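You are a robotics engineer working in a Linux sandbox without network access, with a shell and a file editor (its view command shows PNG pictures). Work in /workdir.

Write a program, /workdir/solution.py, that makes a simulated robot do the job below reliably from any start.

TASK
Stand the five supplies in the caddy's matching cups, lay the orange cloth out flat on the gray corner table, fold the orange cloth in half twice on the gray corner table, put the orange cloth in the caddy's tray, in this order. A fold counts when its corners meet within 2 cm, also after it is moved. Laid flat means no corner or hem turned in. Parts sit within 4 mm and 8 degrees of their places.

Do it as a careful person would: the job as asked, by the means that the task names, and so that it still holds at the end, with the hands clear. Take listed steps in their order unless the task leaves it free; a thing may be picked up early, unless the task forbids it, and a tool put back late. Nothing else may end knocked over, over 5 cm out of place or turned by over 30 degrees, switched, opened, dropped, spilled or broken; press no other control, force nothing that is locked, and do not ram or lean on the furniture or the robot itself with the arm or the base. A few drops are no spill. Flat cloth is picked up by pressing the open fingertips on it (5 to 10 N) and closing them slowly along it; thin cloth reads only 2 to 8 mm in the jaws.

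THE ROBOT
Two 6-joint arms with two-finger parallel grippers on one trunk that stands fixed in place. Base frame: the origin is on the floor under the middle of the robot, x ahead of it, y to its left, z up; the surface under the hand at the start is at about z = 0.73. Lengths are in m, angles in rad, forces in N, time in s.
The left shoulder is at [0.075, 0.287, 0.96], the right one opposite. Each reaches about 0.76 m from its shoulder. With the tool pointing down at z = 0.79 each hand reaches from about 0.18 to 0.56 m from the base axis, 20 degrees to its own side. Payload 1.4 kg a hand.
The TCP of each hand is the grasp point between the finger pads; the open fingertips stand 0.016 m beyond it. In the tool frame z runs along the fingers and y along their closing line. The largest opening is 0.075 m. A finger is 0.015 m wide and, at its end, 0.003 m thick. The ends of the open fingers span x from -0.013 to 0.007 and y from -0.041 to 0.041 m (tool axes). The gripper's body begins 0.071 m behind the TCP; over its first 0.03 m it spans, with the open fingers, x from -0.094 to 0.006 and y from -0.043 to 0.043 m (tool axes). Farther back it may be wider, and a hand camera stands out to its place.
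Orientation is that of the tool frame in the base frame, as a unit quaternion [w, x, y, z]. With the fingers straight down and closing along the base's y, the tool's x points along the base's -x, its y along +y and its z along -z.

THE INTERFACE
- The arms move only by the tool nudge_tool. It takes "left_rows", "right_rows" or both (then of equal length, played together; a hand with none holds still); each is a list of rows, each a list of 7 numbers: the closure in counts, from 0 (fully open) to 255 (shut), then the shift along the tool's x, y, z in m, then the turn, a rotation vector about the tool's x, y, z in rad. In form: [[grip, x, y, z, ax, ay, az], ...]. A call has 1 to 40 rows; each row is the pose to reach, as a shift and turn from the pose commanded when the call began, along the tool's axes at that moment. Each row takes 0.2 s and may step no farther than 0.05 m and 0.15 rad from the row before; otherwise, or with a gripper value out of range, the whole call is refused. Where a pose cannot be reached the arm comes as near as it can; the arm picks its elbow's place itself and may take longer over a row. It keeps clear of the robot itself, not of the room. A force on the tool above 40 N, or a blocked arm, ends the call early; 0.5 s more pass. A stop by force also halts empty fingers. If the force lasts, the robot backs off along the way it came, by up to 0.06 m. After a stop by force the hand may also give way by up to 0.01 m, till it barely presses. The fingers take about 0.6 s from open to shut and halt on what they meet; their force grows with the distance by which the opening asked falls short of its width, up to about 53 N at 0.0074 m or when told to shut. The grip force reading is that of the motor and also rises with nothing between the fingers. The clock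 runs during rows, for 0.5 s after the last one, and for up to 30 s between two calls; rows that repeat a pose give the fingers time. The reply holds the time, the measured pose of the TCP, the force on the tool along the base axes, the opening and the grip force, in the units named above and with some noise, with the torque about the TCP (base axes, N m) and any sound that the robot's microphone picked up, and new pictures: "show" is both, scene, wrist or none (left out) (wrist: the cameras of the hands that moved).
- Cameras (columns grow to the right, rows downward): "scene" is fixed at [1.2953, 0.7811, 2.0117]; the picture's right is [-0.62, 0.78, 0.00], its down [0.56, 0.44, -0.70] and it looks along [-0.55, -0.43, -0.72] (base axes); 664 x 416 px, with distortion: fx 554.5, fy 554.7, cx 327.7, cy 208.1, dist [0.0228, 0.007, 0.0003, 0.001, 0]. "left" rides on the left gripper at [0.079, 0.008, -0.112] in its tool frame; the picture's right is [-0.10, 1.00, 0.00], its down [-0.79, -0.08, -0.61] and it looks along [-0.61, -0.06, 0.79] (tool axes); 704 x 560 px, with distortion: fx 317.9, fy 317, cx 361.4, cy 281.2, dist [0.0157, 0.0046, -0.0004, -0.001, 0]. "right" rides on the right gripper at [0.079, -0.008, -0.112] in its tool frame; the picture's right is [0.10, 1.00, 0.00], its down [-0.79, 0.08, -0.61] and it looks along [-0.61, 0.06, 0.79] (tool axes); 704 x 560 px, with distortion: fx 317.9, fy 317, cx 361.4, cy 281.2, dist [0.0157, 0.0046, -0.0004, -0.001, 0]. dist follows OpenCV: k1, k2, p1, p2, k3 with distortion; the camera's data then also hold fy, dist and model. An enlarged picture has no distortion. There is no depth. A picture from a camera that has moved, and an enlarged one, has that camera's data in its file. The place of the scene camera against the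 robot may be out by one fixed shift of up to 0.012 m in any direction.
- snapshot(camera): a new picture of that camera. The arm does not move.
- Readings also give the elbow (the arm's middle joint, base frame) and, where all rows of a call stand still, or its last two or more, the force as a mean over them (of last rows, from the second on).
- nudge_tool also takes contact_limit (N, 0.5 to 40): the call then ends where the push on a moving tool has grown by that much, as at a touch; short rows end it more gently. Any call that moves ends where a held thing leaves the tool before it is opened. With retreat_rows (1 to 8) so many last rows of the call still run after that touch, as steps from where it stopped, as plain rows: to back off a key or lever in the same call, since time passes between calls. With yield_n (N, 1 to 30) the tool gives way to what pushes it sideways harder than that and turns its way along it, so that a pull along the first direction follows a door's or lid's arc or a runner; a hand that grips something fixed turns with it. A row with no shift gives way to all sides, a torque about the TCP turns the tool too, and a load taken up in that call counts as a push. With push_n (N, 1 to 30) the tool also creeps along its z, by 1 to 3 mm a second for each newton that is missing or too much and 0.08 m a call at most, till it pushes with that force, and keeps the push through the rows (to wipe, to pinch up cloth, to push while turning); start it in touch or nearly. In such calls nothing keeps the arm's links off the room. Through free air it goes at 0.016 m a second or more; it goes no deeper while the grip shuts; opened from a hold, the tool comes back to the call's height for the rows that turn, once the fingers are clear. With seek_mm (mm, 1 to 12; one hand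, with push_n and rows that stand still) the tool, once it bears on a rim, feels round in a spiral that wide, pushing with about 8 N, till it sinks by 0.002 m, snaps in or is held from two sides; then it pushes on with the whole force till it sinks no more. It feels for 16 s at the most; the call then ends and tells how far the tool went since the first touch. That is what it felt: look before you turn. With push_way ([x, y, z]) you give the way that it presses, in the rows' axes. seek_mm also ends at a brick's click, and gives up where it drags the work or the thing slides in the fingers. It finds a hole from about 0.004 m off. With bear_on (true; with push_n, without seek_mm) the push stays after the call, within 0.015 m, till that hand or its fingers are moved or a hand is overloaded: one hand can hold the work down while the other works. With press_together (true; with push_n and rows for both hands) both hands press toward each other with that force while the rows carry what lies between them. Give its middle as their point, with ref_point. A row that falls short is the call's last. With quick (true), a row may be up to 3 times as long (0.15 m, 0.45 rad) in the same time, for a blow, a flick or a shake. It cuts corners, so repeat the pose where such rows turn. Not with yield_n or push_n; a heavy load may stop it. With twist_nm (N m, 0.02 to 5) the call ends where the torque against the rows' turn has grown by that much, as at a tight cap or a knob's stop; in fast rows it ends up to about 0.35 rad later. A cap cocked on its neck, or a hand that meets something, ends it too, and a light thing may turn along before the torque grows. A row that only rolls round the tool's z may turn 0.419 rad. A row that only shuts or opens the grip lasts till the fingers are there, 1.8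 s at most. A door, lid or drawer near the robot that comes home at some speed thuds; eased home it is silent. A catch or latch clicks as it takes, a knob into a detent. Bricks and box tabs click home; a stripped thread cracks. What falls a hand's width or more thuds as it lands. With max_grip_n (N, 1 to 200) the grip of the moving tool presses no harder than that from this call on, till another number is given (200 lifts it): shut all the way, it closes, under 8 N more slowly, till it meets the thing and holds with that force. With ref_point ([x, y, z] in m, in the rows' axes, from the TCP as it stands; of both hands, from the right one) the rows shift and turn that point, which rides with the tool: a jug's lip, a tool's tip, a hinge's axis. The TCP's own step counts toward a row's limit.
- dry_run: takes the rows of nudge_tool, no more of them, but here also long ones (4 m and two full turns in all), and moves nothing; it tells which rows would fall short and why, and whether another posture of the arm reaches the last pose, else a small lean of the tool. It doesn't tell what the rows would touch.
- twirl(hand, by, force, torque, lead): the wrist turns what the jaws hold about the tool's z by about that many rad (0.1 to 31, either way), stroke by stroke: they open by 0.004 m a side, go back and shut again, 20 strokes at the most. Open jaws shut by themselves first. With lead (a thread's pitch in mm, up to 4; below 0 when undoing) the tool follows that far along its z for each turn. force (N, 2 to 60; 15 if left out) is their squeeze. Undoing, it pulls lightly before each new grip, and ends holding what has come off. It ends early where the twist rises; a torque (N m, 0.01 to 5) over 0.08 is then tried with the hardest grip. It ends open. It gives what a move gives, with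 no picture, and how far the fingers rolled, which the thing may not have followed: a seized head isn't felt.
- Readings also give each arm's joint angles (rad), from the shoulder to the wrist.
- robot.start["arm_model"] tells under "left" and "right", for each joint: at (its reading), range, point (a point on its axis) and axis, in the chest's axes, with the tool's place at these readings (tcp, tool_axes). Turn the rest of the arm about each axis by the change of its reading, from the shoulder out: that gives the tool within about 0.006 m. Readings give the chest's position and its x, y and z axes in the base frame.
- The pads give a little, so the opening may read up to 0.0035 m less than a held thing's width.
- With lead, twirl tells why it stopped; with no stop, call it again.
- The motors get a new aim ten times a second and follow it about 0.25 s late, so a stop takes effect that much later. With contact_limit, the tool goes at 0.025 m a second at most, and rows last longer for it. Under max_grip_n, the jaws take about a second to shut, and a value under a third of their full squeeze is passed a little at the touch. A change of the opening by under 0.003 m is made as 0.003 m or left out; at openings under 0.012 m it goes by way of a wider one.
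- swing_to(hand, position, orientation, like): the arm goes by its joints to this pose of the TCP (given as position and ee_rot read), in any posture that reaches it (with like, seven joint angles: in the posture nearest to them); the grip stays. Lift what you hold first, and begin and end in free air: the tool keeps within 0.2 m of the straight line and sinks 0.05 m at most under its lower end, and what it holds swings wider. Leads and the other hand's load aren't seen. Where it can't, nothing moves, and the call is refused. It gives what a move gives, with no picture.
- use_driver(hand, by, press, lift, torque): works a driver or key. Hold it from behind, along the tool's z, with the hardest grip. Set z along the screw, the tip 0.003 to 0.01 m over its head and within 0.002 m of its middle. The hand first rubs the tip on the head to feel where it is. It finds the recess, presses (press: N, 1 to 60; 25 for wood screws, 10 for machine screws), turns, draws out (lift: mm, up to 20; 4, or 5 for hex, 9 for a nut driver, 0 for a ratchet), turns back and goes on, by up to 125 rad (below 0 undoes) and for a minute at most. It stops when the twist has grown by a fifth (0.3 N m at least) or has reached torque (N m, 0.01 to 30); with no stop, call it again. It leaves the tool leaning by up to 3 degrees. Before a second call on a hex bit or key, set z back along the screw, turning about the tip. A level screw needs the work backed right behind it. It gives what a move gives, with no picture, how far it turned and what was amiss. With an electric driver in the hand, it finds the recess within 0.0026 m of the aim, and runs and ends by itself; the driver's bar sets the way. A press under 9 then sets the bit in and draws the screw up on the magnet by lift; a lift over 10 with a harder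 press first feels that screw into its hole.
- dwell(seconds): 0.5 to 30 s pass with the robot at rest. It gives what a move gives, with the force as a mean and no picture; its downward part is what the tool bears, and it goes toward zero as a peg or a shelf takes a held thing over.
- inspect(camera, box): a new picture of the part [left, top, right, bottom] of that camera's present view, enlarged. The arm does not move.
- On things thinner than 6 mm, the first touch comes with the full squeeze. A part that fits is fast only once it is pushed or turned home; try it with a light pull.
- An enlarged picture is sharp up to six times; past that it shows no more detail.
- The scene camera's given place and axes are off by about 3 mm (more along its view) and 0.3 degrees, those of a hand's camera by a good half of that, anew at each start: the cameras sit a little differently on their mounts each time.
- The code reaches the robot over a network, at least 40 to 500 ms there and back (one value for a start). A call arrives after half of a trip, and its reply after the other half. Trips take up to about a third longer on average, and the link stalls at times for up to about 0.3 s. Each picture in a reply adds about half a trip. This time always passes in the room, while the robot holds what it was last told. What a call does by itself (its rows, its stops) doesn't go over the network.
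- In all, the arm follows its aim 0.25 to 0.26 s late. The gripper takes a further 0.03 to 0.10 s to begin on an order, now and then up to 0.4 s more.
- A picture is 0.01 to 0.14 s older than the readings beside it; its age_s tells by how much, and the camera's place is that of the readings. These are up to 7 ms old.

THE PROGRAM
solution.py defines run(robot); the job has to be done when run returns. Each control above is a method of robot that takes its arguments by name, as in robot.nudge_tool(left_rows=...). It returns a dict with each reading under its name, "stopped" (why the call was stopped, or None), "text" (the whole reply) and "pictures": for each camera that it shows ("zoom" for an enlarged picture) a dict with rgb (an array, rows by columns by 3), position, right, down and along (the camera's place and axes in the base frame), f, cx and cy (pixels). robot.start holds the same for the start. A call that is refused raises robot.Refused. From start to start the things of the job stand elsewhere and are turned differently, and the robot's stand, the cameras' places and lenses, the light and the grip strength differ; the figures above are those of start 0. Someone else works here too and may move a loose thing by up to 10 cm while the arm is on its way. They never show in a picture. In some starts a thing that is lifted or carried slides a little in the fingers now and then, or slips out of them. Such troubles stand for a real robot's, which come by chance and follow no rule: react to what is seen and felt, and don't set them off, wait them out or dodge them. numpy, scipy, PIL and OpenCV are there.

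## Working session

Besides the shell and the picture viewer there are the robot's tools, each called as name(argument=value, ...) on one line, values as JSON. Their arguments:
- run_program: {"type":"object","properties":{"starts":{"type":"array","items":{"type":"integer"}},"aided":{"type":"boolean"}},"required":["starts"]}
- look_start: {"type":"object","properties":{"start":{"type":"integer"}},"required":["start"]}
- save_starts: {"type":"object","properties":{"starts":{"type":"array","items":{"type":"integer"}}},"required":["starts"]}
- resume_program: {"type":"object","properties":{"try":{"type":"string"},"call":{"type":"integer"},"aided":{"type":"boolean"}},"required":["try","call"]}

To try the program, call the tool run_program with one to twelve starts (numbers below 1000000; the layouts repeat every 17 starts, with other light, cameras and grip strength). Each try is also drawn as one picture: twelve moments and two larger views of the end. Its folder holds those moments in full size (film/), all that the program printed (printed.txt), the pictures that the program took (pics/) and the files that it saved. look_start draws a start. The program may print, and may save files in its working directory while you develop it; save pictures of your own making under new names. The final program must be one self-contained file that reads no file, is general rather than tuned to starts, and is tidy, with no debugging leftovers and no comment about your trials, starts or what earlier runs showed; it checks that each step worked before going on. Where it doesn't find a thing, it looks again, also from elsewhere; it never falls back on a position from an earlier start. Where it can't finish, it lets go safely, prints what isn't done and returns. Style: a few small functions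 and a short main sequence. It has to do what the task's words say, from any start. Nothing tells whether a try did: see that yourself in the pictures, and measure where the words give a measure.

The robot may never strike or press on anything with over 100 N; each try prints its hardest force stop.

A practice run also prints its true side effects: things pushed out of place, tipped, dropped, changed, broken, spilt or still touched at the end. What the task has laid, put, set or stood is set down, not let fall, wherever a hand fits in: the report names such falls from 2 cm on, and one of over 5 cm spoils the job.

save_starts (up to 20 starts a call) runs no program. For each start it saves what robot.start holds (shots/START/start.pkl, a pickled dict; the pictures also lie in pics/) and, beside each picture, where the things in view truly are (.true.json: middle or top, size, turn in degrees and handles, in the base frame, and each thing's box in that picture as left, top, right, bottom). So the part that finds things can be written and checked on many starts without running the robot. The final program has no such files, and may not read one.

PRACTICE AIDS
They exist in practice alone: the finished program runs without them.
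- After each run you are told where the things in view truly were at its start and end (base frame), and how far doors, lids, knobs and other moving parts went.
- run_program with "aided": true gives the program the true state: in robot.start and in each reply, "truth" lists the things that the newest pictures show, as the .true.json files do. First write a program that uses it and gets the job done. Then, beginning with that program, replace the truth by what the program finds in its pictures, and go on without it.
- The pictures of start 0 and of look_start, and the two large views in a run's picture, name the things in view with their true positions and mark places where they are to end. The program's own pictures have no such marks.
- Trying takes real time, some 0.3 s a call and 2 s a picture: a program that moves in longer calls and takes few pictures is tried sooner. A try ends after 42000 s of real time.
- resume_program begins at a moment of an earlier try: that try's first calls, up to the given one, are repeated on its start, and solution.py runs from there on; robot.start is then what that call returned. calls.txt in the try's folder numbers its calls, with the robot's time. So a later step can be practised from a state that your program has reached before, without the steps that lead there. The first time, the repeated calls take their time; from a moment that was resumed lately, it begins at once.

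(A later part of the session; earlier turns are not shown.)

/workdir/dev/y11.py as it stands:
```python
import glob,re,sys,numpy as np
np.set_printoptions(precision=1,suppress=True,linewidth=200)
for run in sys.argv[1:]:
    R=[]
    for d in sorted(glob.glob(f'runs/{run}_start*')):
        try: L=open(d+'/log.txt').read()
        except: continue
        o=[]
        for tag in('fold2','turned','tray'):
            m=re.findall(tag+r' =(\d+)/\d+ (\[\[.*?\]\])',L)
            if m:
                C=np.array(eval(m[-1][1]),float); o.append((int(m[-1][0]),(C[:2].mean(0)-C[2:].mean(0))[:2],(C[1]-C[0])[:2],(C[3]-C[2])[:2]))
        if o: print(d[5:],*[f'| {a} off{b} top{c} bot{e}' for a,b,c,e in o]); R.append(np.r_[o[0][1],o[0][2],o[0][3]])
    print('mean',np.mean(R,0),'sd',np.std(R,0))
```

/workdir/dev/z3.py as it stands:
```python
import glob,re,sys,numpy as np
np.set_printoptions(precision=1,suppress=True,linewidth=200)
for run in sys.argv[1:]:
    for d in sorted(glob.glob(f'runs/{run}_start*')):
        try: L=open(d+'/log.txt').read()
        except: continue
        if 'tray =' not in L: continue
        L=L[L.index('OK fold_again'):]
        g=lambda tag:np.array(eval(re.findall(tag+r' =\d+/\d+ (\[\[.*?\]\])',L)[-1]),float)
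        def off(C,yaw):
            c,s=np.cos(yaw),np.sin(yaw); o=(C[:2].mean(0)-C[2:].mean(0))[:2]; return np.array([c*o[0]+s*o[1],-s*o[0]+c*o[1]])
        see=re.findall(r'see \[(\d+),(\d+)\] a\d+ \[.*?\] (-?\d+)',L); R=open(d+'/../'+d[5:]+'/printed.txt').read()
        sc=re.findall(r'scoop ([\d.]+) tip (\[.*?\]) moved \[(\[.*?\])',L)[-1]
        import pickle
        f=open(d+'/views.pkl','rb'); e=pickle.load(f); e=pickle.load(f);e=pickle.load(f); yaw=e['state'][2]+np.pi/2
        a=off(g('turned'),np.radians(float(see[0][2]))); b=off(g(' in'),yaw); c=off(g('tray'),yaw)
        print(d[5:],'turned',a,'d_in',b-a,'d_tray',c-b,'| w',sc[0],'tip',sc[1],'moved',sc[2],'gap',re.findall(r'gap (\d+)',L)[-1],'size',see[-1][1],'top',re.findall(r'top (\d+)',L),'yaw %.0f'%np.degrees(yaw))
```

```bash
cd /workdir; cat src/g_fold.py
```

```text
# ---------------------------------------------------------------- folding the cloth and putting it away

AHEAD, ASIDE = way(0), way(np.pi / 2)
TRAY = np.array([0, -.035, 0])


def folding_place(rig):
    """Where the flat cloth lies for the first fold: well on the table and just clear of the caddy."""
    origin, axes = rig.caddy
    caddy_left = (origin + box((-PLATE[0], PLATE[0]), (-PLATE[1], PLATE[1]), [0]) @ axes.T)[:, 1].max()
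    return np.array([.4, max(caddy_left + .195, .22), TABLE])


def move_together(jaws, stops, step):
    jaws[0].rig.move({jaw.arm: list(poses) for jaw, poses in zip(jaws, zip(*stops))}, step=step)


class FirstFold:
    """Both hands pinch up the ends of the middle line, let the halves hang, and trail them down toward the robot."""
    TILT, HANG = .3, .178
    TRAIL = (.166, .158), (.108, .125), (.063, .075), (.018, .028), (0, .01)  # the fingertips' distance from the end, and height

    def __init__(self, rig):
        self.rig, self.jaws = rig, [Jaw(rig, arm, 1, 3) for arm in (rig.right, rig.left)]
        self.end = folding_place(rig) + [-.015, .005, 0]

    def __call__(self):
        bring(self.rig, folding_place(self.rig), -.15, .03)
        park(self.rig, self.rig.left)
        self.take()
        self.lay()
        self.let_go()

    def take(self):
        """One hand pinches after the other, so that the second finds the pleat that the first has raised."""
        rig, cloth, room = self.rig, self.rig.cloth, Room(self.rig, .05)
        hems, aside, grips, hovers = cloth.corners[[[0, 1], [3, 2]]], np.cross(UP, cloth.ahead), [], []
        for jaw, hem, out in zip(self.jaws, hems, (-aside, aside)):
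            over = lambda point, height: stance(room, jaw.arm, point, heading_of(aside), self.TILT, height, (0, .15, .45, 1.2))
            spot, jaw.arm.opening = hem.mean(0) - .018 * out, .04
            grips.append(over(spot, 0)[1])
            hovers.append([over(spot - .08 * grips[-1][:, 2], height) for height in (.19, .07)])
        move_together(self.jaws, zip(*hovers), .04)
        hems[1] += np.outer([.012, -.012], cloth.ahead)  # the first pinch draws these corners in
        self.pleat(rig.right, hems[0], -aside, grips[0], .04, 8)
        self.pleat(rig.left, hems[1], aside, grips[1], .046, 6)
        self.swings = [np.arcsin(-axes[2, 0]) for axes in grips]

    def pleat(self, arm, hem, out, axes, opening, force):
        """Pinches just inside the middle of the hem; a pleat that comes out lopsided is spread and pinched anew."""
        rig, along, lead = self.rig, unit(hem[1] - hem[0]), .0005
        for _ in range(3):
            middle = hem_middle(rig.look(arm), hem, out)
            pinch(rig, arm, middle + lead * along - .018 * out, axes, opening, force)
            ends = hem_ends(rig.look(arm), middle + np.outer([-.135, .135], along), out)
            near, far = (0, 0) if ends is None else norm((ends - fingertip(arm.pose))[:, :2])
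            if abs(far - near) < .011 or max(near, far) < .14:  # a wrinkle may shorten one half, but lengthens none
                return
            rig.press(arm, force)
            rig.set_fingers([arm], opening, 8)
            rig.press(arm, -force)
            rig.move({arm: [raised(arm.pose, .02), arm.leaned(tip_at(middle - .04 * axes[:, 2], axes, .07))]}, step=.02)
            lead += .003 * np.sign(far - near)
        raise Failed('the cloth was not pinched at its middle')

    def lay(self):
        right, left = (fingertip(jaw.arm.pose) for jaw in self.jaws)
        middle, yaw, half = (right + left) / 2, heading_of(left - right) - np.pi / 2, norm((left - right)[:2]) / 2 - .0005
        start = self.end + self.HANG * AHEAD

        def poses(point, height, heading, slope):
            return [jaw.pose(point + sign * half * way(heading + np.pi / 2), height, heading, slope, swing)
                    for jaw, sign, swing in zip(self.jaws, (-1, 1), self.swings)]

        lifting = [poses(middle, .09, yaw, 1.48)]
        lifting += [poses(middle + t * (start - middle), self.HANG, (1 - t) * yaw, 1.31 - .35 * t) for t in (0, .33, .67, 1, 1)]
        laying = [poses(self.end + left * AHEAD, height, 0, min(.7 + 2 * left, .96)) for left, height in self.TRAIL]
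        move_together(self.jaws, lifting, .025)
        move_together(self.jaws, laying, .015)
        self.rig.settle({jaw.arm: pose for jaw, pose in zip(self.jaws, poses(self.end, .004, 0, .7))}, .004, 1)

    def let_go(self):
        rig, tips = self.rig, [jaw.tip for jaw in self.jaws]
        rig.play({jaw.arm: jaw.track(.024, 3) for jaw in self.jaws}, .024)
        rig.move({jaw.arm: [jaw.arm.leaned(jaw.at(tip - .025 * AHEAD, tip[2] - TABLE + .0075, jaw.arm.pose[1]))]
                  for jaw, tip in zip(self.jaws, tips)}, step=.005)
        rig.move({arm: [arm.leaned((arm.pose[0] + up * UP, turn(pitch * ASIDE) @ arm.pose[1])) for up, pitch in ((.02, 0), (.11, .3))]
                  for arm in rig.arms}, step=.03)
        park(rig, *rig.arms)


class SecondFold:
    """The strip is laid lengthwise with its folded edge on the right. The right hand lifts its near end by that edge,
    the left one slips a finger under the end and clamps it by the hems, and both turn it over onto the far end."""
    PLACE, INSET, DEPTH, OVERHANG = np.array([.532, .29, TABLE]), .037, .033, .022
    SWING, PITCH, LANE, LEAD, BITE, LOW = .38, 1.69, .3, .028, .008, .025
    LANDING = np.array([-.001, .012, 0])  # how much farther than it lies in the jaws the corner falls from the fingertip

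    def __init__(self, rig):
        self.rig, self.jaws = rig, [Jaw(rig, rig.right, 1), Jaw(rig, rig.left, -1)]
        self.right, self.left = self.jaws

    def __call__(self):
        self.line_up()
        strip = self.rig.cloth
        self.yaw = heading_of(strip.ahead)
        nose = strip.corners[0] + self.INSET * strip.ahead
        scoop(self.right, nose, self.yaw + np.pi / 2, self.BITE, nose + .008 * strip.ahead + .11 * np.cross(UP, strip.ahead))
        self.clamp()
        self.turn_over()
        self.let_go()

    def line_up(self):
        """Turns the strip by pulling its left end toward the robot, then shifts it."""
        strip = self.rig.cloth
        if strip.size[0] < strip.size[1]:
            swivel(self.rig, -.079 * way(strip.yaw + np.pi / 2), 1.5)
        bring(self.rig, self.PLACE, 0, (.02, .025))
        if not self.rig.cloth.folded(1) or self.rig.cloth.size[0] < self.rig.cloth.size[1]:
            raise Failed('the strip did not turn')
        park(self.rig, self.rig.left)

    def clamp(self):
        rig, right, left, ahead, aside = self.rig, self.right, self.left, way(self.yaw), way(self.yaw + np.pi / 2)
        lifted = right.pose(right.tip - .006 * aside, .05, 1.4, .6, roll=.15)
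        right.move([lifted], .01)
        rig.settle({rig.right: lifted}, .003, 2)
        rig.left.opening, held = .065, right.tip
        left.move([left.pose(held - .06 * ahead + .1 * aside, .1, self.yaw, 1.22, .7),
                   left.pose(held - .065 * ahead + .06 * aside, .04, self.yaw, .84, .7)], .04)
        corner = corner_in(rig.look(rig.left), held - .045 * ahead + .11 * aside, aside - ahead)
        if corner is None:
            raise Failed('the near corner was not seen')
        self.yaw = heading_of(corner - held) - np.pi / 2 - np.arcsin(self.INSET / norm((corner - held)[:2]))
        ahead, aside = way(self.yaw), way(self.yaw + np.pi / 2)
        gate = held - (self.INSET + .015) * ahead + .029 * aside
        left.touch_down(left.pose(gate, 0, self.yaw, .7, .79))
        height = left.tip[2] - TABLE + .008  # pushed along the table, the finger would jam
        rig.press(rig.left, -2)

        def thread(point, swing, step):
            pose = left.pose(point, height, self.yaw, .7, swing)
            if rig.move({rig.left: [pose]}, step=step):
                raise Failed('the finger caught under the cloth')
            return {rig.left: pose}

        rig.settle(thread(gate, .79, .01))
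        thread(gate + (self.DEPTH + .011) * ahead, .79, .006)
        for overhang, swing in (.055, .5), (self.OVERHANG, self.SWING):
            seen = corner_in(rig.look(rig.left), corner, aside - ahead)
            corner = corner if seen is None else seen
            target = thread(corner + self.DEPTH * ahead - overhang * aside, swing, .008)
        rig.settle(target, .004, 1)
        self.flap = np.array([(left.tip - corner) @ ahead, (corner - left.tip) @ aside, 0])
        left.shut(.012)
        self.span = (right.tip - left.tip) @ turn(self.yaw * UP)

    def poses(self, point, height, pitch, roll, slope, yaw=0., floor=.022):
        """Both hands' poses with the left fingertip over the point and the end of the strip rolled over so far."""
        offset = self.span[0] * (np.cos(roll) * way(yaw) - np.sin(roll) * UP) + self.LEAD * roll / np.pi * way(yaw)
        span = norm(self.span) + np.interp(roll, (1.6, 2.8), (.003, -.018))  # a stretched hem would make the arms spring apart
        offset -= np.sqrt(span ** 2 - offset @ offset) * way(yaw + np.pi / 2)
        return (self.right.pose(point + offset, max(height + offset[2], floor), 1.4, slope, roll=roll),
                self.left.pose(point, height, yaw, pitch, self.SWING))

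    def aim(self):
        """Where the left fingertip belongs, by the far corner as it now lies."""
        seen = corner_in(self.rig.look(self.rig.left), self.far, AHEAD + ASIDE)
        self.far = self.far if seen is None else seen
        return self.far - self.flap - self.LANDING

    def turn_over(self):
        """Draws the strip toward the robot, which straightens it and brings its far end in reach, then folds it over."""
        lane = lambda x: np.array([x, self.LANE, TABLE])
        drawn = self.poses(lane(.237), .092, 1.43, 1.05, .44)
        move_together(self.jaws, [self.poses(self.left.tip - .02 * AHEAD, .06, .96, .44, .58, self.yaw),
                                  self.poses(lane(.3), .08, 1.22, .79, .49), drawn, drawn,
                                  self.poses(lane(.298), .103, 1.57, 1.66, .44)], .02)
        self.far = lane(.467) + self.flap[1] * ASIDE
        end = self.aim()
        move_together(self.jaws, [self.poses(end - .085 * AHEAD, .085, self.PITCH, 2.36, .56),
                                  self.poses(end - .052 * AHEAD, .05, self.PITCH, 2.88, .73)], .015)
        for short in .028, .008:  # set down short and drawn forward, the cloth keeps no slack under the fingers
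            down = self.poses(self.aim() - short * AHEAD, self.LOW, self.PITCH, np.pi, .84, floor=.035)
            move_together(self.jaws, [down], .008)
            self.rig.settle({jaw.arm: pose for jaw, pose in zip(self.jaws, down)}, .005, 1)

    def let_go(self):
        """The right hand slips out first; the left one then sets its corner on the far one and lets it fall forward."""
        rig, right, left = self.rig, self.rig.right, self.rig.left
        Jaw(rig, right, -1).open(.022, 3)
        rig.move({right: [(right.pose[0] - .04 * right.pose[1][:, 2], right.pose[1])]}, step=.007)
        rig.move({right: [right.leaned(raised(right.pose, .1))]}, step=.04)
        for _ in range(3):
            off = np.maximum(level(self.aim() - self.left.tip, 0), [0, -1, 0])
            if norm(off) < .003:
                break
            self.left.move([(left.pose[0] + off, left.pose[1])], .01)
        self.left.open(.06, 6, .008)
        self.left.move([raised(left.pose, .03), left.leaned(raised(left.pose, .1))], .02)
        park(rig, *rig.arms)


class Stowing:
    """The right hand clamps the packet by its right edge and trails it low over the tray's left wall."""
    PLACE, YAW, DEPTH, HEIGHT = np.array([.37, .285, TABLE]), -.42, .004, .05

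    def __init__(self, rig):
        self.rig, self.jaw = rig, Jaw(rig, rig.right, -1)

    def __call__(self):
        bring(self.rig, self.PLACE, self.YAW, .03)
        park(self.rig, self.rig.left)
        packet = self.rig.cloth
        heading, aside = heading_of(packet.ahead) + np.pi / 2, np.cross(UP, packet.ahead)
        across = packet.points[abs((packet.points - packet.middle) @ packet.ahead) < .02] @ aside
        half = packet.middle @ aside - across.min()
        scoop(self.jaw, packet.middle - .009 * packet.ahead - half * aside, heading, self.DEPTH, packet.middle + .035 * aside)
        park(self.rig, self.rig.left)
        self.carry(heading, half)
        self.let_go()

    def carry(self, heading, half):
        jaw, (origin, axes), start = self.jaw, self.rig.caddy, self.jaw.tip
        self.back = -axes[:, 0]
        end, final = origin + axes @ (TRAY + [half - self.DEPTH - .002, -.014, 0]), heading_of(self.back)
        at = lambda back, height, slope: jaw.pose(end + back * self.back, height, final, slope)
        halfway = jaw.pose((start + end + .19 * self.back) / 2, self.HEIGHT, (heading + final) / 2, .75)
        paths = ([jaw.pose(start, self.HEIGHT, heading, .65)], [halfway, at(.19, self.HEIGHT, .85)], [at(.09, self.HEIGHT, .9)],
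                 [at(.03, .035, 1), at(0, .014, 1.05)])
        for path, step in zip(paths, (.012, .02, .015, .012)):
            jaw.move(path, step)
            self.rig.settle({jaw.arm: path[-1]}, .005, 1)

    def let_go(self):
        jaw, tip, axes = self.jaw, self.jaw.tip, self.jaw.arm.pose[1]
        out = lambda back, up: jaw.at(tip - back * self.back, tip[2] - TABLE + up, axes)
        jaw.open(.04, 4)
        jaw.move([out(.025, .006), out(.045, .018)], .006)
        jaw.move([out(.05, .04), jaw.arm.leaned(out(.05, .15))], .02)


def lay_flat(rig):
    """Draws the cloth wholly onto the table."""
    see_cloth(rig, (.5, .33))
    slide(rig, folding_place(rig), -.15)
    if not rig.cloth.folded(0):
        raise Failed('the cloth does not lie flat')


def fold(rig, how, times):
    """Makes one fold, and tries again as long as the cloth has kept its shape."""
    for _ in range(3):
        try:
            how(rig)()
        except Failed:
            set_free(rig)
        if see_cloth(rig, rig.cloth.middle).folded(times):
            return
        if not rig.cloth.folded(times - 1):
            break
    raise Failed('the fold did not come out right')


def fold_once(rig):
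    fold(rig, FirstFold, 1)


def fold_again(rig):
    fold(rig, SecondFold, 2)


def put_in_tray(rig):
    swivel(rig, -.068 * way(rig.cloth.yaw + .2), Stowing.YAW + np.pi / 2)
    for _ in range(3):
        view_caddy(rig)
        try:
            Stowing(rig)()
        except Failed:
            set_free(rig)
        packet, (origin, axes) = Outline(view_caddy(rig), TABLE + FLOOR + .01), rig.caddy
        off = abs((packet.middle - origin) @ axes - TRAY)[:2].max() if packet.found else np.inf
        if off < .04:
            return
        park(rig, rig.right)
        if off < .2 or not see_cloth(rig, rig.cloth.middle).folded(2):
            break
    raise Failed('the cloth does not lie in the tray')
```

```bash
cd /workdir; for d in runs/04[234]_start*; do echo "$(basename $d) $(grep -h 'pinched' $d/log.txt | awk '{printf "%s %s %s | ",$3,$4,$5}') $(grep -h ' held' $d/log.txt | awk '{print $3}') $(grep -h 'see \[3.*\[1\]' $d/log.txt | tail -1| awk '{print $NF}') $(grep -h traced $d/log.txt | awk '{print $NF}') $(grep -h clamped $d/log.txt | awk '{print $11}')"; done; cat src/f_touch.py
```

```text
042_start620 l [141,138] 0.2 |  [[0,6],[4,6]] [[-5,1],[-4,5]] [[-12,31,11],[-21,34,1]] [[3,29,15],[-2,37,12]]
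042_start621 r [130,134] 0.4 | l [137,131] 4.2 |  [[0,4],[5,6]] [[-3,0],[-4,7]] [[-17,32,11],[-28,36,-2]] [[-10,30,14],[-29,29,-2]]
042_start622 r [132,130] -1.2 | l [140,133] 1.7 |  [[-1,7],[1,7]] [[-6,-1],[-6,3]] [[-16,20,22],[-22,27,15]] [[-14,14,20],[-17,22,21]]
042_start623 r [130,134] 2.1 | l [140,138] 4.2 |  [[-1,5],[2,6]] [[-5,-2],[-6,2]] [[-22,27,7],[-32,29,-3]] [[-11,33,8],[-20,38,0]]
042_start624 r [131,133] -0.4 | l [138,135] 5.1 |  [[-1,6],[2,6]] [[-6,0],[-7,3]] [[-17,27,12],[-24,32,6]] [[-3,26,17],[-12,34,12]]
042_start625 r [132,133] 0.5 | l [137,138] 4.3 |  [[-1,3],[2,4]] [[-4,-1],[-4,4]] [[-23,19,23],[-29,27,13]] [[-19,16,20],[-23,24,17]]
042_start626 l [136,135] 2.7 |  [[-3,4],[2,5]] [[-4,-2],[-5,3]] [[-17,39,9],[-26,41,-1]] [[-1,40,16],[-8,47,11]]
042_start627 r [131,133] 0.2 | l [137,131] 0.6 |  [[-1,5],[4,5]]
lr [[-3,-1],[-4,4]] [[-12,21,27],[-16,32,15]] [[-8,9,20],[-7,21,19]]
042_start628 r [133,131] -1.3 | l [135,130] 4.3 |  [[-2,4],[3,5]] [[-4,-2],[-5,4]] [[-20,27,13],[-22,37,6]] [[-8,24,15],[-11,35,11]]
042_start629 r [125,130] -2.8 | l [136,130] 0.5 |  [[-1,1],[6,3]] [[-1,-2],[-2,6]] [[-17,18,28],[-27,25,15]] [[-14,12,21],[-16,22,19]]
042_start630 r [133,134] -1.1 | l [138,128] 2.6 |  [[-1,9],[0,9]] [[-7,0],[-9,2]] [[-19,18,21],[-25,25,16]] [[-18,9,21],[-22,17,20]]
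042_start631 r [135,137] -0.2 | l [141,141] 1.4 |  [[1,5],[2,6]] [[-5,1],[-6,3]] [[-15,28,10],[-23,33,3]] [[-2,26,15],[-10,34,10]]
043_start627 r [134,132] -0.1 | l [136,133] 1.5 |  [[-1,6],[2,6]] [[-5,0],[-6,4]] [[-7,20,25],[-13,28,20]] [[-6,13,19],[-10,21,21]]
043_start629 r [127,132] -1.3 | l [134,131] 3.4 |  [[1,4],[5,4]] [[-2,1],[-3,6]] [[-20,14,28],[-28,21,19]] [[-19,11,25],[-21,19,25]]
043_start632 r [131,136] 2.4 | l [138,141] 3.5 |  [[-1,6],[1,7]] [[-5,-2],[-7,1]] [[-22,24,4],[-29,26,3]] [[-9,26,10],[-15,27,13]]
043_start633 l [140,138] 1.7 |  [[0,4],[5,5]] [[-4,0],[-5,6]] [[-22,27,19],[-28,37,11]] [[-20,22,21],[-23,32,17]]
043_start634 r [130,134] 0.1 | l [136,135] 1.9 |  [[-1,3],[6,4]] [[-2,0],[-3,7]] [[-22,28,20],[-25,39,11]] [[-17,22,18],[-19,35,15]]
043_start635 l [136,133] 1.1 |  [[-1,5],[3,6]] [[-5,0],[-6,4]] [[-21,25,17],[-27,30,16]] [[-10,24,22],[-19,29,18]]
043_start636 r [133,134] 1.4 | l [137,138] 1.5 |  [[8,10],[1,10]] [[-8,9],[-10,3]] [[-21,24,9],[-28,30,9]] [[-9,21,16],[-20,28,15]]
043_start637 r [130,137] 1.7 | l [141,134] 3.1 |  [[-1,7],[2,7]] [[-6,-1],[-6,3]] [[-15,31,9],[-26,35,-1]] [[-7,29,9],[-12,38,5]]
043_start638 r [129,131] 2.1 | l [138,131] 1.8 |  [[-2,4],[4,5]] [[-4,-2],[-5,5]] [[-19,25,18],[-25,32,12]] [[-13,21,19],[-18,30,18]]
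043_start639 r [132,134] -0.2 | l [136,131] 2.4 |  [[-1,7],[2,6]] [[-6,-1],[-5,3]] [[-18,26,15],[-24,32,10]] [[-6,24,19],[-14,32,15]]
043_start640 r [135,118] 0.6 | l [139,137] 1.5 |  [[-16,1],[-24,-1]] [[1,-20],[4,2]] [[-27,30,4],[-24,29,19]] [[-20,27,5],[-14,27,19]]
043_start641 l [135,135] 2.6 |  [[-1,4],[4,5]] [[-3,0],[-3,6]] [[-16,30,14],[-28,31,2]] [[-10,27,19],[-14,35,18]]
044_start629 r [126,132] -0.8 | l [136,132] 2.4 |  [[1,3],[6,3]] [[-2,1],[-3,6]] [[-18,20,24],[-26,27,15]] [[-17,16,22],[-19,25,21]]
044_start635 l [135,132] -0.1 |  [[0,3],[4,4]] [[-3,0],[-4,5]] [[-20,24,19],[-26,32,7]] [[-15,20,20],[-17,32,17]]
044_start638 r [129,131] 0.4 | l [137,133] 2.0 |  [[0,4],[4,6]] [[-5,0],[-5,5]] [[-17,27,17],[-23,36,11]] [[-10,24,19],[-17,33,17]]
044_start640 l [139,139] 4.5 |  [[0,5],[3,6]] [[-5,-1],[-7,3]] [[-17,24,14],[-25,30,8]] [[-11,23,14],[-16,31,12]]
044_start642 r [131,132] -1.1 | l [133,134] 4.4 |  [[-1,3],[4,4]] [[-3,-1],[-4,4]] [[-25,20,22],[-33,25,14]] [[-20,18,21],[-23,26,19]]
044_start643 r [134,131] -0.1 | l [139,136] 2.0 |  [[0,3],[4,4]] [[-2,0],[-3,5]] [[-13,34,17],[-21,42,5]] [[-5,30,17],[-7,42,14]]


# ---------------------------------------------------------------- sliding, pinching and clamping the cloth

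HELD, PRESSING = .001, .03  # the least opening with cloth in the jaws, and the opening for pressing on it


def fingertip(pose):
    return pose[0] + pose[1] @ [np.clip(-.05 * pose[1][2, 0] - .004, -.013, .005), 0, FINGERTIP]


def tip_at(point, axes, height=0.):
    """The pose that has the fingertips so far above this point of the table."""
    return level(point, TABLE + height) - fingertip((0, axes)), axes


def workable(room, arm, pose, margin):
    """Whether the arm reaches the pose, clear of the things on the table and of the robot's own platform."""
    x, _, z = (pose[0] + np.array([CAMERA, [0, 0, -.15]]) @ pose[1].T).T
    return ((x > .202) | (z > .9)).all() and room.gap(pose, TABLE - .007) > .01 and arm.reaches(pose, margin)


def stance(room, arm, point, heading, tilt, height=0., twists=(.45,)):
    """The workable pose with the fingertips over the point, with as little more twist and tilt as may be."""
    options = sorted(itertools.product(np.arange(-8, 9) * .15, np.arange(0, .86 + 1.5 * height - tilt, .07)),
                     key=lambda option: abs(option[0]) + .8 * option[1])
    for twist in twists:
        for swing, more in options:
            pose = tip_at(point, hand_axes(heading + swing, tilt + more), height)
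            if abs(swing) < twist + .01 and workable(room, arm, pose, .1):
                return pose
    raise Failed('the cloth is out of reach')


def press_on(rig, arm, pose, force):
    """Presses the open fingertips on the cloth at this pose. Returns the options that keep up the push in a move."""
    arm.opening = PRESSING
    rig.move({arm: arm.route(raised(pose, .025), TABLE + .13)}, step=.04)
    rig.settle({arm: raised(pose, .01)}, .004, 2)
    rig.move({arm: [pose]}, step=.004)
    pressing = dict(push_n=force, push_way=(-UP @ arm.pose[1]).tolist())
    rig.play({arm: [arm.reading] * 4}, **pressing)
    return pressing


def slide_path(rig, cloth, middle, yaw):
    """The left hand's poses that drag the cloth to this place, from a spot where friction also turns it aright."""
    arm, room, shift, spin = rig.left, Room(rig, PRESSING), level(middle - cloth.middle, 0), yaw - cloth.yaw
    pull, offsets = turn(-spin / 2 * UP) @ unit(shift), cloth.inner - cloth.middle
    aside = np.clip(norm(cloth.points - cloth.middle).mean() ** 2 * spin / norm(shift), -.1, .1)
    for less, lead in (1, .07), (1, 0), (.6, 0), (.3, -.05), (0, .1):
        offset = offsets[np.argmin(abs(offsets @ np.cross(pull, UP) - less * aside) + .3 * abs(offsets @ pull - lead))]
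        heading, path = heading_of(cloth.middle + offset + shift / 2 - arm.shoulder) - spin / 2, []
        with contextlib.suppress(Failed):
            for share in np.linspace(0, 1 + .008 / norm(shift), 5):
                chord = share * np.sinc(share * spin / 2 / np.pi) / np.sinc(spin / 2 / np.pi) * turn((share - 1) * spin / 2 * UP) @ shift
                path.append(stance(room, arm, cloth.middle + chord + turn(share * spin * UP) @ offset, heading + share * spin, 0))
            return path
    raise Failed('the cloth is out of reach')


def slide(rig, middle, yaw):
    """Drags the cloth to this place under the left hand's fingertips, and looks where it has come to lie."""
    arm, path = rig.left, slide_path(rig, rig.cloth, middle, yaw)
    pressing = press_on(rig, arm, path[0], 5)
    rig.move({arm: [raised(pose, fingertip(arm.pose)[2] - TABLE) for pose in path[1:]]}, step=.012, **pressing)
    rig.move({arm: [raised(arm.pose, .03), arm.leaned(raised(arm.pose, .1))]}, step=.02)
    see_cloth(rig, middle)


def swivel(rig, pivot, yaw):
    """Turns the cloth about a point so far from its middle by pulling at the other side, which keeps the layers together."""
    cloth = rig.cloth
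    slide(rig, cloth.middle + pivot - turn((yaw - cloth.yaw) * UP) @ pivot, yaw)


def bring(rig, middle, yaw, within):
    """Slides the cloth till it lies within so much of this place, along x and y."""
    for _ in range(3):
        off, askew = abs(rig.cloth.middle - middle)[:2], abs(rig.cloth.yaw - yaw)
        if (off > within).any() or askew > .22 and norm(off) > .01:
            slide(rig, middle, yaw)


def pinch(rig, arm, spot, axes, opening, force):
    """Presses the open fingertips on the spot and closes them slowly along the cloth."""
    arm.opening = opening
    rig.move({arm: [tip_at(spot, axes, height) for height in (.035, .018)]}, step=.02)
    rig.settle({arm: tip_at(spot, axes, .014)}, .0025)
    rig.settle({arm: tip_at(spot, axes, .008)}, .002, 2)
    rig.move({arm: [tip_at(spot, axes)]}, step=.004)
    for _ in range(3):
        rig.press(arm, force)
        if not rig.set_fingers([arm], 0, max_grip_n=25)['stopped']:
            rig.press(arm, -force)
            break
        arm.opening = max(arm.width - .004, 0)
    squeeze(rig, arm)


def squeeze(rig, arm):
    rig.set_fingers([arm], 0, 2, max_grip_n=200)
    if arm.width < HELD:
        raise Failed('the fingers missed the cloth')


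class Jaw:
    """A hand used like tongs, with the finger on this side of the tool's y axis (1 or -1) underneath the cloth."""
    SLOPE = .45

    def __init__(self, rig, arm, side, firmness=.3):
        self.rig, self.arm, self.side = rig, arm, side
        self.options = sorted(itertools.product(np.arange(-13, 14) * .07, (0, .15, .3, -.2), (0, -.1, .1, -.2, .2, -.3, .3)),
                              key=lambda o: abs(o[0]) + firmness * (abs(o[1]) + abs(o[2])))

    def finger(self, opening):
        return np.array([.005, self.side * (max(opening, .003) / 2 + .003), FINGERTIP])

    @property
    def tip(self):
        return self.arm.pose[0] + self.arm.pose[1] @ self.finger(self.arm.width)

    def at(self, point, height, axes):
        """The pose with the lower fingertip so far above the point."""
        return level(point, TABLE + height) - axes @ self.finger(self.arm.opening), axes

    def axes(self, heading, slope, swing=0., roll=0.):
        """The jaws' plane falls by `slope` toward `heading`; the fingers are swung within it and rolled about themselves."""
        plane_axes = turn(heading * UP) @ turn([0, slope, 0]) @ turn(self.side * swing * UP)
        return plane_axes @ [[0, 0, 1], [-self.side, 0, 0], [0, -self.side, 0]] @ turn(roll * UP)

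    def pose(self, point, height, heading, slope, swing=0., roll=0.):
        """The workable pose there that is nearest to the one asked for."""
        room = Room(self.rig, self.arm.opening + .005)
        for steeper, less, aside in self.options:
            pose = self.at(point, height, self.axes(heading + aside, slope + steeper, swing * (1 - less), roll))
            if min(slope, .5) <= slope + steeper <= max(slope, 1.65) and workable(room, self.arm, pose, .05):
                return pose
        raise Failed('the cloth is out of reach')

    def move(self, poses, step):
        self.rig.move({self.arm: poses}, step=step)

    def touch_down(self, pose):
        """Sets the lower fingertip on the table with a light push."""
        self.move([raised(pose, .018)], .017)
        self.rig.settle({self.arm: raised(pose, .014)}, .003, 3)
        self.move([pose], .004)
        self.rig.press(self.arm, 2)

    def track(self, opening, rows, rise=0.):
        """The readings that keep the lower fingertip in place, or let it rise, while the fingers go to the opening."""
        tip, axes = self.tip, self.arm.pose[1]
        steps = np.linspace((self.arm.width, 0), (opening, rise), rows + 1)[1:]
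        return self.arm.readings_for([(tip + up * UP - axes @ self.finger(width), axes) for width, up in steps])

    def open(self, opening, rows, rise=0.):
        self.rig.play({self.arm: self.track(opening, rows, rise)}, opening)

    def shut(self, rise=0.):
        self.rig.play({self.arm: self.track(.016, 5, rise)}, .016)
        self.rig.set_fingers([self.arm], 0, max_grip_n=25)
        squeeze(self.rig, self.arm)


def scoop(jaw, nose, heading, depth, spot):
    """Clamps a folded edge: the lower fingertip waits on the table before the edge's `nose`, and the left hand,
    pressing on `spot`, slides the cloth `depth` far up the finger, which points toward `heading`."""
    rig, right, left, ahead = jaw.rig, jaw.arm, jaw.rig.left, way(heading)
    right.opening = .05
    waiting = jaw.pose(nose - .019 * ahead, 0, min(heading, 1.4) if jaw.side > 0 else heading, jaw.SLOPE)
    pushing = stance(Room(rig, .05), left, spot, heading + np.pi, .5, .002, (.3, .75))
    jaw.move(right.route(raised(waiting, .05), TABLE + .17), .045)
    jaw.touch_down(waiting)
    pressing = press_on(rig, left, pushing, 4)
    goal = fingertip(left.pose) @ ahead - gap_before(rig.look(right), jaw.tip, ahead, jaw.side) - depth
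    for _ in range(3):
        short = fingertip(left.pose) @ ahead - goal
        if short > .003:
            rig.move({left: [(left.pose[0] - (short + .005) * ahead, left.pose[1])]}, step=.005, **pressing)
    rig.press(right, -2)
    jaw.move([(right.pose[0] + .016 * UP - .002 * ahead, right.pose[1])], .005)  # lifting the edge evens out its layers
    jaw.shut()
    rig.move({left: [raised(left.pose, .02), (left.pose[0] + .03 * ahead + .05 * UP, left.pose[1])]}, step=.02)


def set_free(rig):
    """Lowers whatever the hands hold till it rests, lets go and takes them away."""
    holding_arms = [arm for arm in rig.arms if arm.opening == 0 and arm.width > HELD]
    if holding_arms:
        rig.move({arm: [arm.leaned(tip_at(fingertip(arm.pose), arm.pose[1], .02))] for arm in holding_arms}, step=.01, contact_limit=12)
    for arm in holding_arms:
        rig.set_fingers([arm], min(arm.width + .025, FULL_OPENING), 3)
    rig.move({arm: [arm.leaned((arm.pose[0] - .04 * arm.pose[1][:, 2], arm.pose[1]))] for arm in rig.arms}, step=.01)
    park(rig, *rig.arms)
```

```bash
cd /workdir; tail -12 runs/044_start638/log.txt | cut -c1-220; python dev/z3.py 044; python dev/z3.py 043; python dev/y11.py 043; ls runs/044_start638/z*; grep -h -A8 "turned" runs/043_start63[6-9]/log.txt | grep -v "^--" | cut -c1-150
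```

```text
324 fold2 =13/13 [[4,-8,4],[-1,4,4],[-3,1,1],[1,2,2]] top 29
329 see [151,175] a23 [416,249] 14 [2] =13/13
329 OK fold_again
352 see [166,149] a22 [380,288] -18 [2] =15/15
352 turned =15/15 [[8,-1,4],[-7,0,3],[-1,-2,1],[0,2,2]] top 29
382   gap 24
397  scoop 8.8 tip [-3,-14,23] moved [[6,-34],[8,-32],[8,-33],[7,-33]] r6
414 in =23/23 [[7,2,8],[-8,-14,5],[2,5,5],[0,8,7]] top 46
414    8.5 r11
422 tray =23/23 [[7,2,8],[-8,-14,5],[2,5,5],[0,8,7]] top 30
422  K [-76,-65,6]
430 OK put_in_tray
044_start629 turned [-5.5 -4.9] d_in [-3.7  2.2] d_tray [0.5 0.1] | w 2.5 tip [-2,-14,25] moved [8,-32] gap 22 size 151 top ['27', '30', '26'] yaw -7
044_start635 turned [2.8 2.9] d_in [1.9 1.6] d_tray [ 0.2 -0.5] | w 3.6 tip [-3,-14,20] moved [7,-22] gap 19 size 148 top ['31', '32', '28'] yaw -21
044_start638 turned [ 1.1 -0.2] d_in [ -7.2 -10.8] d_tray [0. 0.] | w 8.8 tip [-3,-14,23] moved [6,-34] gap 24 size 149 top ['29', '46', '30'] yaw 22
044_start640 turned [-4.1  1.4] d_in [-0.4 -2.3] d_tray [-0.   0.5] | w 3.1 tip [-4,-11,25] moved [10,-32] gap 24 size 147 top ['27', '35', '30'] yaw -4
044_start642 turned [1.6 4. ] d_in [-1.6 -6. ] d_tray [0.  0.5] | w 10.6 tip [-2,-15,23] moved [9,-33] gap 23 size 143 top ['30', '33', '29'] yaw 1
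044_start643 turned [13.8  8.4] d_in [-6.2 -1. ] d_tray [-0.7  0.9] | w 3.1 tip [-2,-14,25] moved [12,-31] gap 24 size 146 top ['27', '40', '30'] yaw -13
043_start627 turned [-3.1 -1.9] d_in [2.6 3.4] d_tray [0.5 1. ] | w 3.5 tip [-3,-19,18] moved [10,-48] gap 36 size 154 top ['30', '35', '31'] yaw -0
043_start629 turned [-11.9  -4.3] d_in [-1.3  4.8] d_tray [-0.4 -0.6] | w 2.9 tip [-5,-13,25] moved [7,-32] gap 20 size 150 top ['27', '32', '25'] yaw -7
043_start632 turned [-2.4  4.1] d_in [-4.9 -4.7] d_tray [0. 0.] | w 3.0 tip [-5,-17,20] moved [6,-26] gap 20 size 142 top ['26', '34', '31'] yaw 11
043_start633 turned [-4.1 -2.4] d_in [0.3 2. ] d_tray [0. 0.] | w 2.7 tip [-4,-11,26] moved [9,-27] gap 18 size 151 top ['31', '47', '34'] yaw 18
043_start634 turned [-4.5 -5.9] d_in [1.8 0.5] d_tray [-0.5 -0.5] | w 2.7 tip [-2,-13,26] moved [8,-21] gap 19 size 148 top ['27', '36', '31'] yaw 2
043_start635 turned [-15.5   1.3] d_in [-2.2 -2.7] d_tray [-0.2  0.5] | w 3.2 tip [-3,-13,21] moved [9,-29] gap 20 size 149 top ['31', '40', '34'] yaw -21
043_start636 turned [-3.3 -1.3] d_in [-3.8 -6.8] d_tray [0. 0.] | w 3.1 tip [-3,-12,26] moved [8,-30] gap 20 size 148 top ['27', '40', '29'] yaw 19
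043_start637 turned [-4.1  2.8] d_in [-2.1 -1.9] d_tray [-0.   0.5] | w 3.0 tip [-1,-12,26] moved [12,-30] gap 22 size 150 top ['31', '38', '30'] yaw -6
043_start638 turned [-14.9  -0.4] d_in [-2.3 -0.7] d_tray [0. 0.] | w 2.6 tip [-5,-13,28] moved [9,-25] gap 23 size 149 top ['29', '33', '32'] yaw 22
043_start639 turned [-4.5  3.5] d_in [-3.1 -3. ] d_tray [1.  0.1] | w 3.0 tip [-3,-13,25] moved [10,-32] gap 24 size 147 top ['29', '36', '34'] yaw -4
043_start640 turned [-17.7  -0.6] d_in [-3.4 -6.5] d_tray [0. 0.] | w 2.9 tip [-4,-20,20] moved [7,-38] gap 25 size 153 top ['25', '32', '29'] yaw -4
043_start641 turned [-10.6  -0.7] d_in [-2.8  0.7] d_tray [-0.4  0.6] | w 3.2 tip [-2,-13,24] moved [6,-30] gap 19 size 149 top ['34', '39', '35'] yaw 13
043_start627 | 8 off[-2.   2.5] top[-3.  7.] bot[5. 2.] | 9 off[-3.5 -1. ] top[-9.  1.] bot[0. 5.] | 7 off[0.  2.5] top[-6.  1.] bot[-2.  4.]
043_start629 | 15 off[-5.   6.5] top[-7. 11.] bot[3. 0.] | 20 off[-12.5  -2. ] top[-14.  -2.] bot[1. 2.] | 20 off[-13.5   1.5] top[-12.   1.] bot[1. 2.]
043_start632 | 10 off[5.  1.5] top[-1.  9.] bot[5. 2.] | 10 off[-1.5  4.5] top[-10.   1.] bot[-1.  6.] | 13 off[-7. -2.] top[-10.  -6.] bot[-2.  4.]
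043_start633 | 12 off[-1.5  2. ] top[-4. 12.] bot[3. 0.] | 14 off[-4.5 -1.5] top[-14.   0.] bot[1. 3.] | 12 off[-3.5 -1.5] top[-13.  -2.] bot[0. 1.]
043_start634 | 13 off[-5.5  1.5] top[-7. 12.] bot[2. 1.] | 14 off[-5.5 -5. ] top[-15.  -1.] bot[0. 3.] | 13 off[-3. -6.] top[-13.   0.] bot[-1.  0.]
043_start635 | 19 off[-0.5 13.5] top[-3.  9.] bot[6. 2.] | 21 off[-14.5   5.5] top[-12.   1.] bot[1. 6.] | 24 off[-17.    5.5] top[-12.   0.] bot[0. 3.]
043_start636 | 13 off[0.  1.5] top[0. 6.] bot[12. -5.] | 12 off[-3.5 -0.5] top[-8.  3.] bot[9. 8.] | 19 off[ -4. -10.] top[-8. -2.] bot[ 2. 12.]
043_start637 | 11 off[2.  3.5] top[-4. 11.] bot[6. 2.] | 12 off[-3.5  3.5] top[-13.   0.] bot[0. 7.] | 13 off[-6.  2.] top[-12.  -4.] bot[-2.  6.]
043_start638 | 19 off[-1.5 13. ] top[-6. 10.] bot[3. 2.] | 21 off[-14.5   3.5] top[-12.   0.] bot[-1.  5.] | 23 off[-15.5  -7.5] top[-8. -9.] bot[-3.  2.]
043_start639 | 9 off[4.  2.5] top[-2. 10.] bot[6. 1.] | 11 off[-3.5  4.5] top[-11.   0.] bot[0. 5.] | 13 off[-6.5  1. ] top[-12.  -3.] bot[-1.  5.]
043_start640 | 33 off[-1.  14.5] top[-15.  11.] bot[-3. 20.] | 36 off[-17.5   2.5] top[-16. -13.] bot[-19.   2.] | 41 off[-21.5  -5.5] top[-10. -17.] bot[-19.  -2.]
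043_start641 | 15 off[-1.5  9. ] top[-6. 11.] bot[3. 1.] | 17 off[-10.5   1.5] top[-13.  -1.] bot[0. 4.] | 19 off[-13.5  -2.5] top[-11.  -2.] bot[ 0. -1.]
mean [-0.6  6.  -4.8  9.9  4.2  2.3] sd [3.  5.  3.8 1.8 3.3 5.6]
runs/044_start638/z01_laid.jpg
runs/044_start638/z02_scoop0.jpg
runs/044_start638/z03_scoop.jpg
runs/044_start638/z04_traced.jpg
runs/044_start638/z05_clamped.jpg
runs/044_start638/z06_down.jpg
runs/044_start638/z07_opening.jpg
runs/044_start638/z08_opened.jpg
runs/044_start638/z09_fold2.jpg
runs/044_start638/z10_turned.jpg
runs/044_start638/z11_scoop0.jpg
runs/044_start638/z12_scoop.jpg
runs/044_start638/z13_in.jpg
runs/044_start638/z14_tray.jpg
389 turned =12/12 [[2,-2,3],[-6,1,3],[-3,-4,1],[6,4,2]] top 27
424   gap 20
441  scoop 3.1 tip [-3,-12,26] moved [[8,-30],[7,-29],[8,-30],[6,-29]] r6
462 in =19/19 [[2,-4,8],[-6,-6,8],[1,-1,5],[3,11,7]] top 40
462    3.1 r11 r6
470 tray =19/19 [[2,-4,8],[-6,-6,8],[1,-1,5],[3,11,7]] top 29
470  K [-68,-85,7]
480 OK put_in_tray
316 turned =12/12 [[5,2,4],[-8,2,3],[2,-5,1],[2,2,2]] top 31
342 see [160,150] a22 [371,291] -28 [2] =11/11
362   gap 22
375  scoop 3.0 tip [-1,-12,26] moved [[12,-30],[11,-29],[10,-29],[11,-29]] 
393 in =13/13 [[3,2,8],[-9,0,7],[4,-3,5],[2,2,6]] top 38
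393    3.2 
400 tray =13/13 [[3,3,8],[-9,-1,7],[4,-4,5],[2,2,6]] top 30
400  K [-82,-66,7]
406 OK put_in_tray
349 turned =21/21 [[-1,2,3],[-13,2,3],[8,-4,1],[7,1,2]] top 29
380   gap 23
395  scoop 2.6 tip [-5,-13,28] moved [[9,-25],[8,-24],[9,-25],[8,-24]] 
414 in =23/23 [[-4,1,6],[-12,-8,6],[9,3,5],[6,5,6]] top 33
414    2.6 r6
422 tray =23/23 [[-4,1,6],[-12,-8,6],[9,3,5],[6,5,6]] top 32
422  K [-82,-70,6]
430 OK put_in_tray
324 turned =11/11 [[4,2,3],[-7,2,3],[2,-5,1],[2,0,2]] top 29
353   gap 24
367  scoop 3.0 tip [-3,-13,25] moved [[10,-32],[10,-33],[10,-32],[10,-33]] 
385 in =14/14 [[2,2,8],[-10,-1,8],[4,-3,5],[3,2,6]] top 36
385    2.7 
392 tray =13/13 [[3,2,8],[-9,-1,8],[4,-3,5],[3,2,6]] top 34
392  K [-72,-67,7]
399 OK put_in_tray
```

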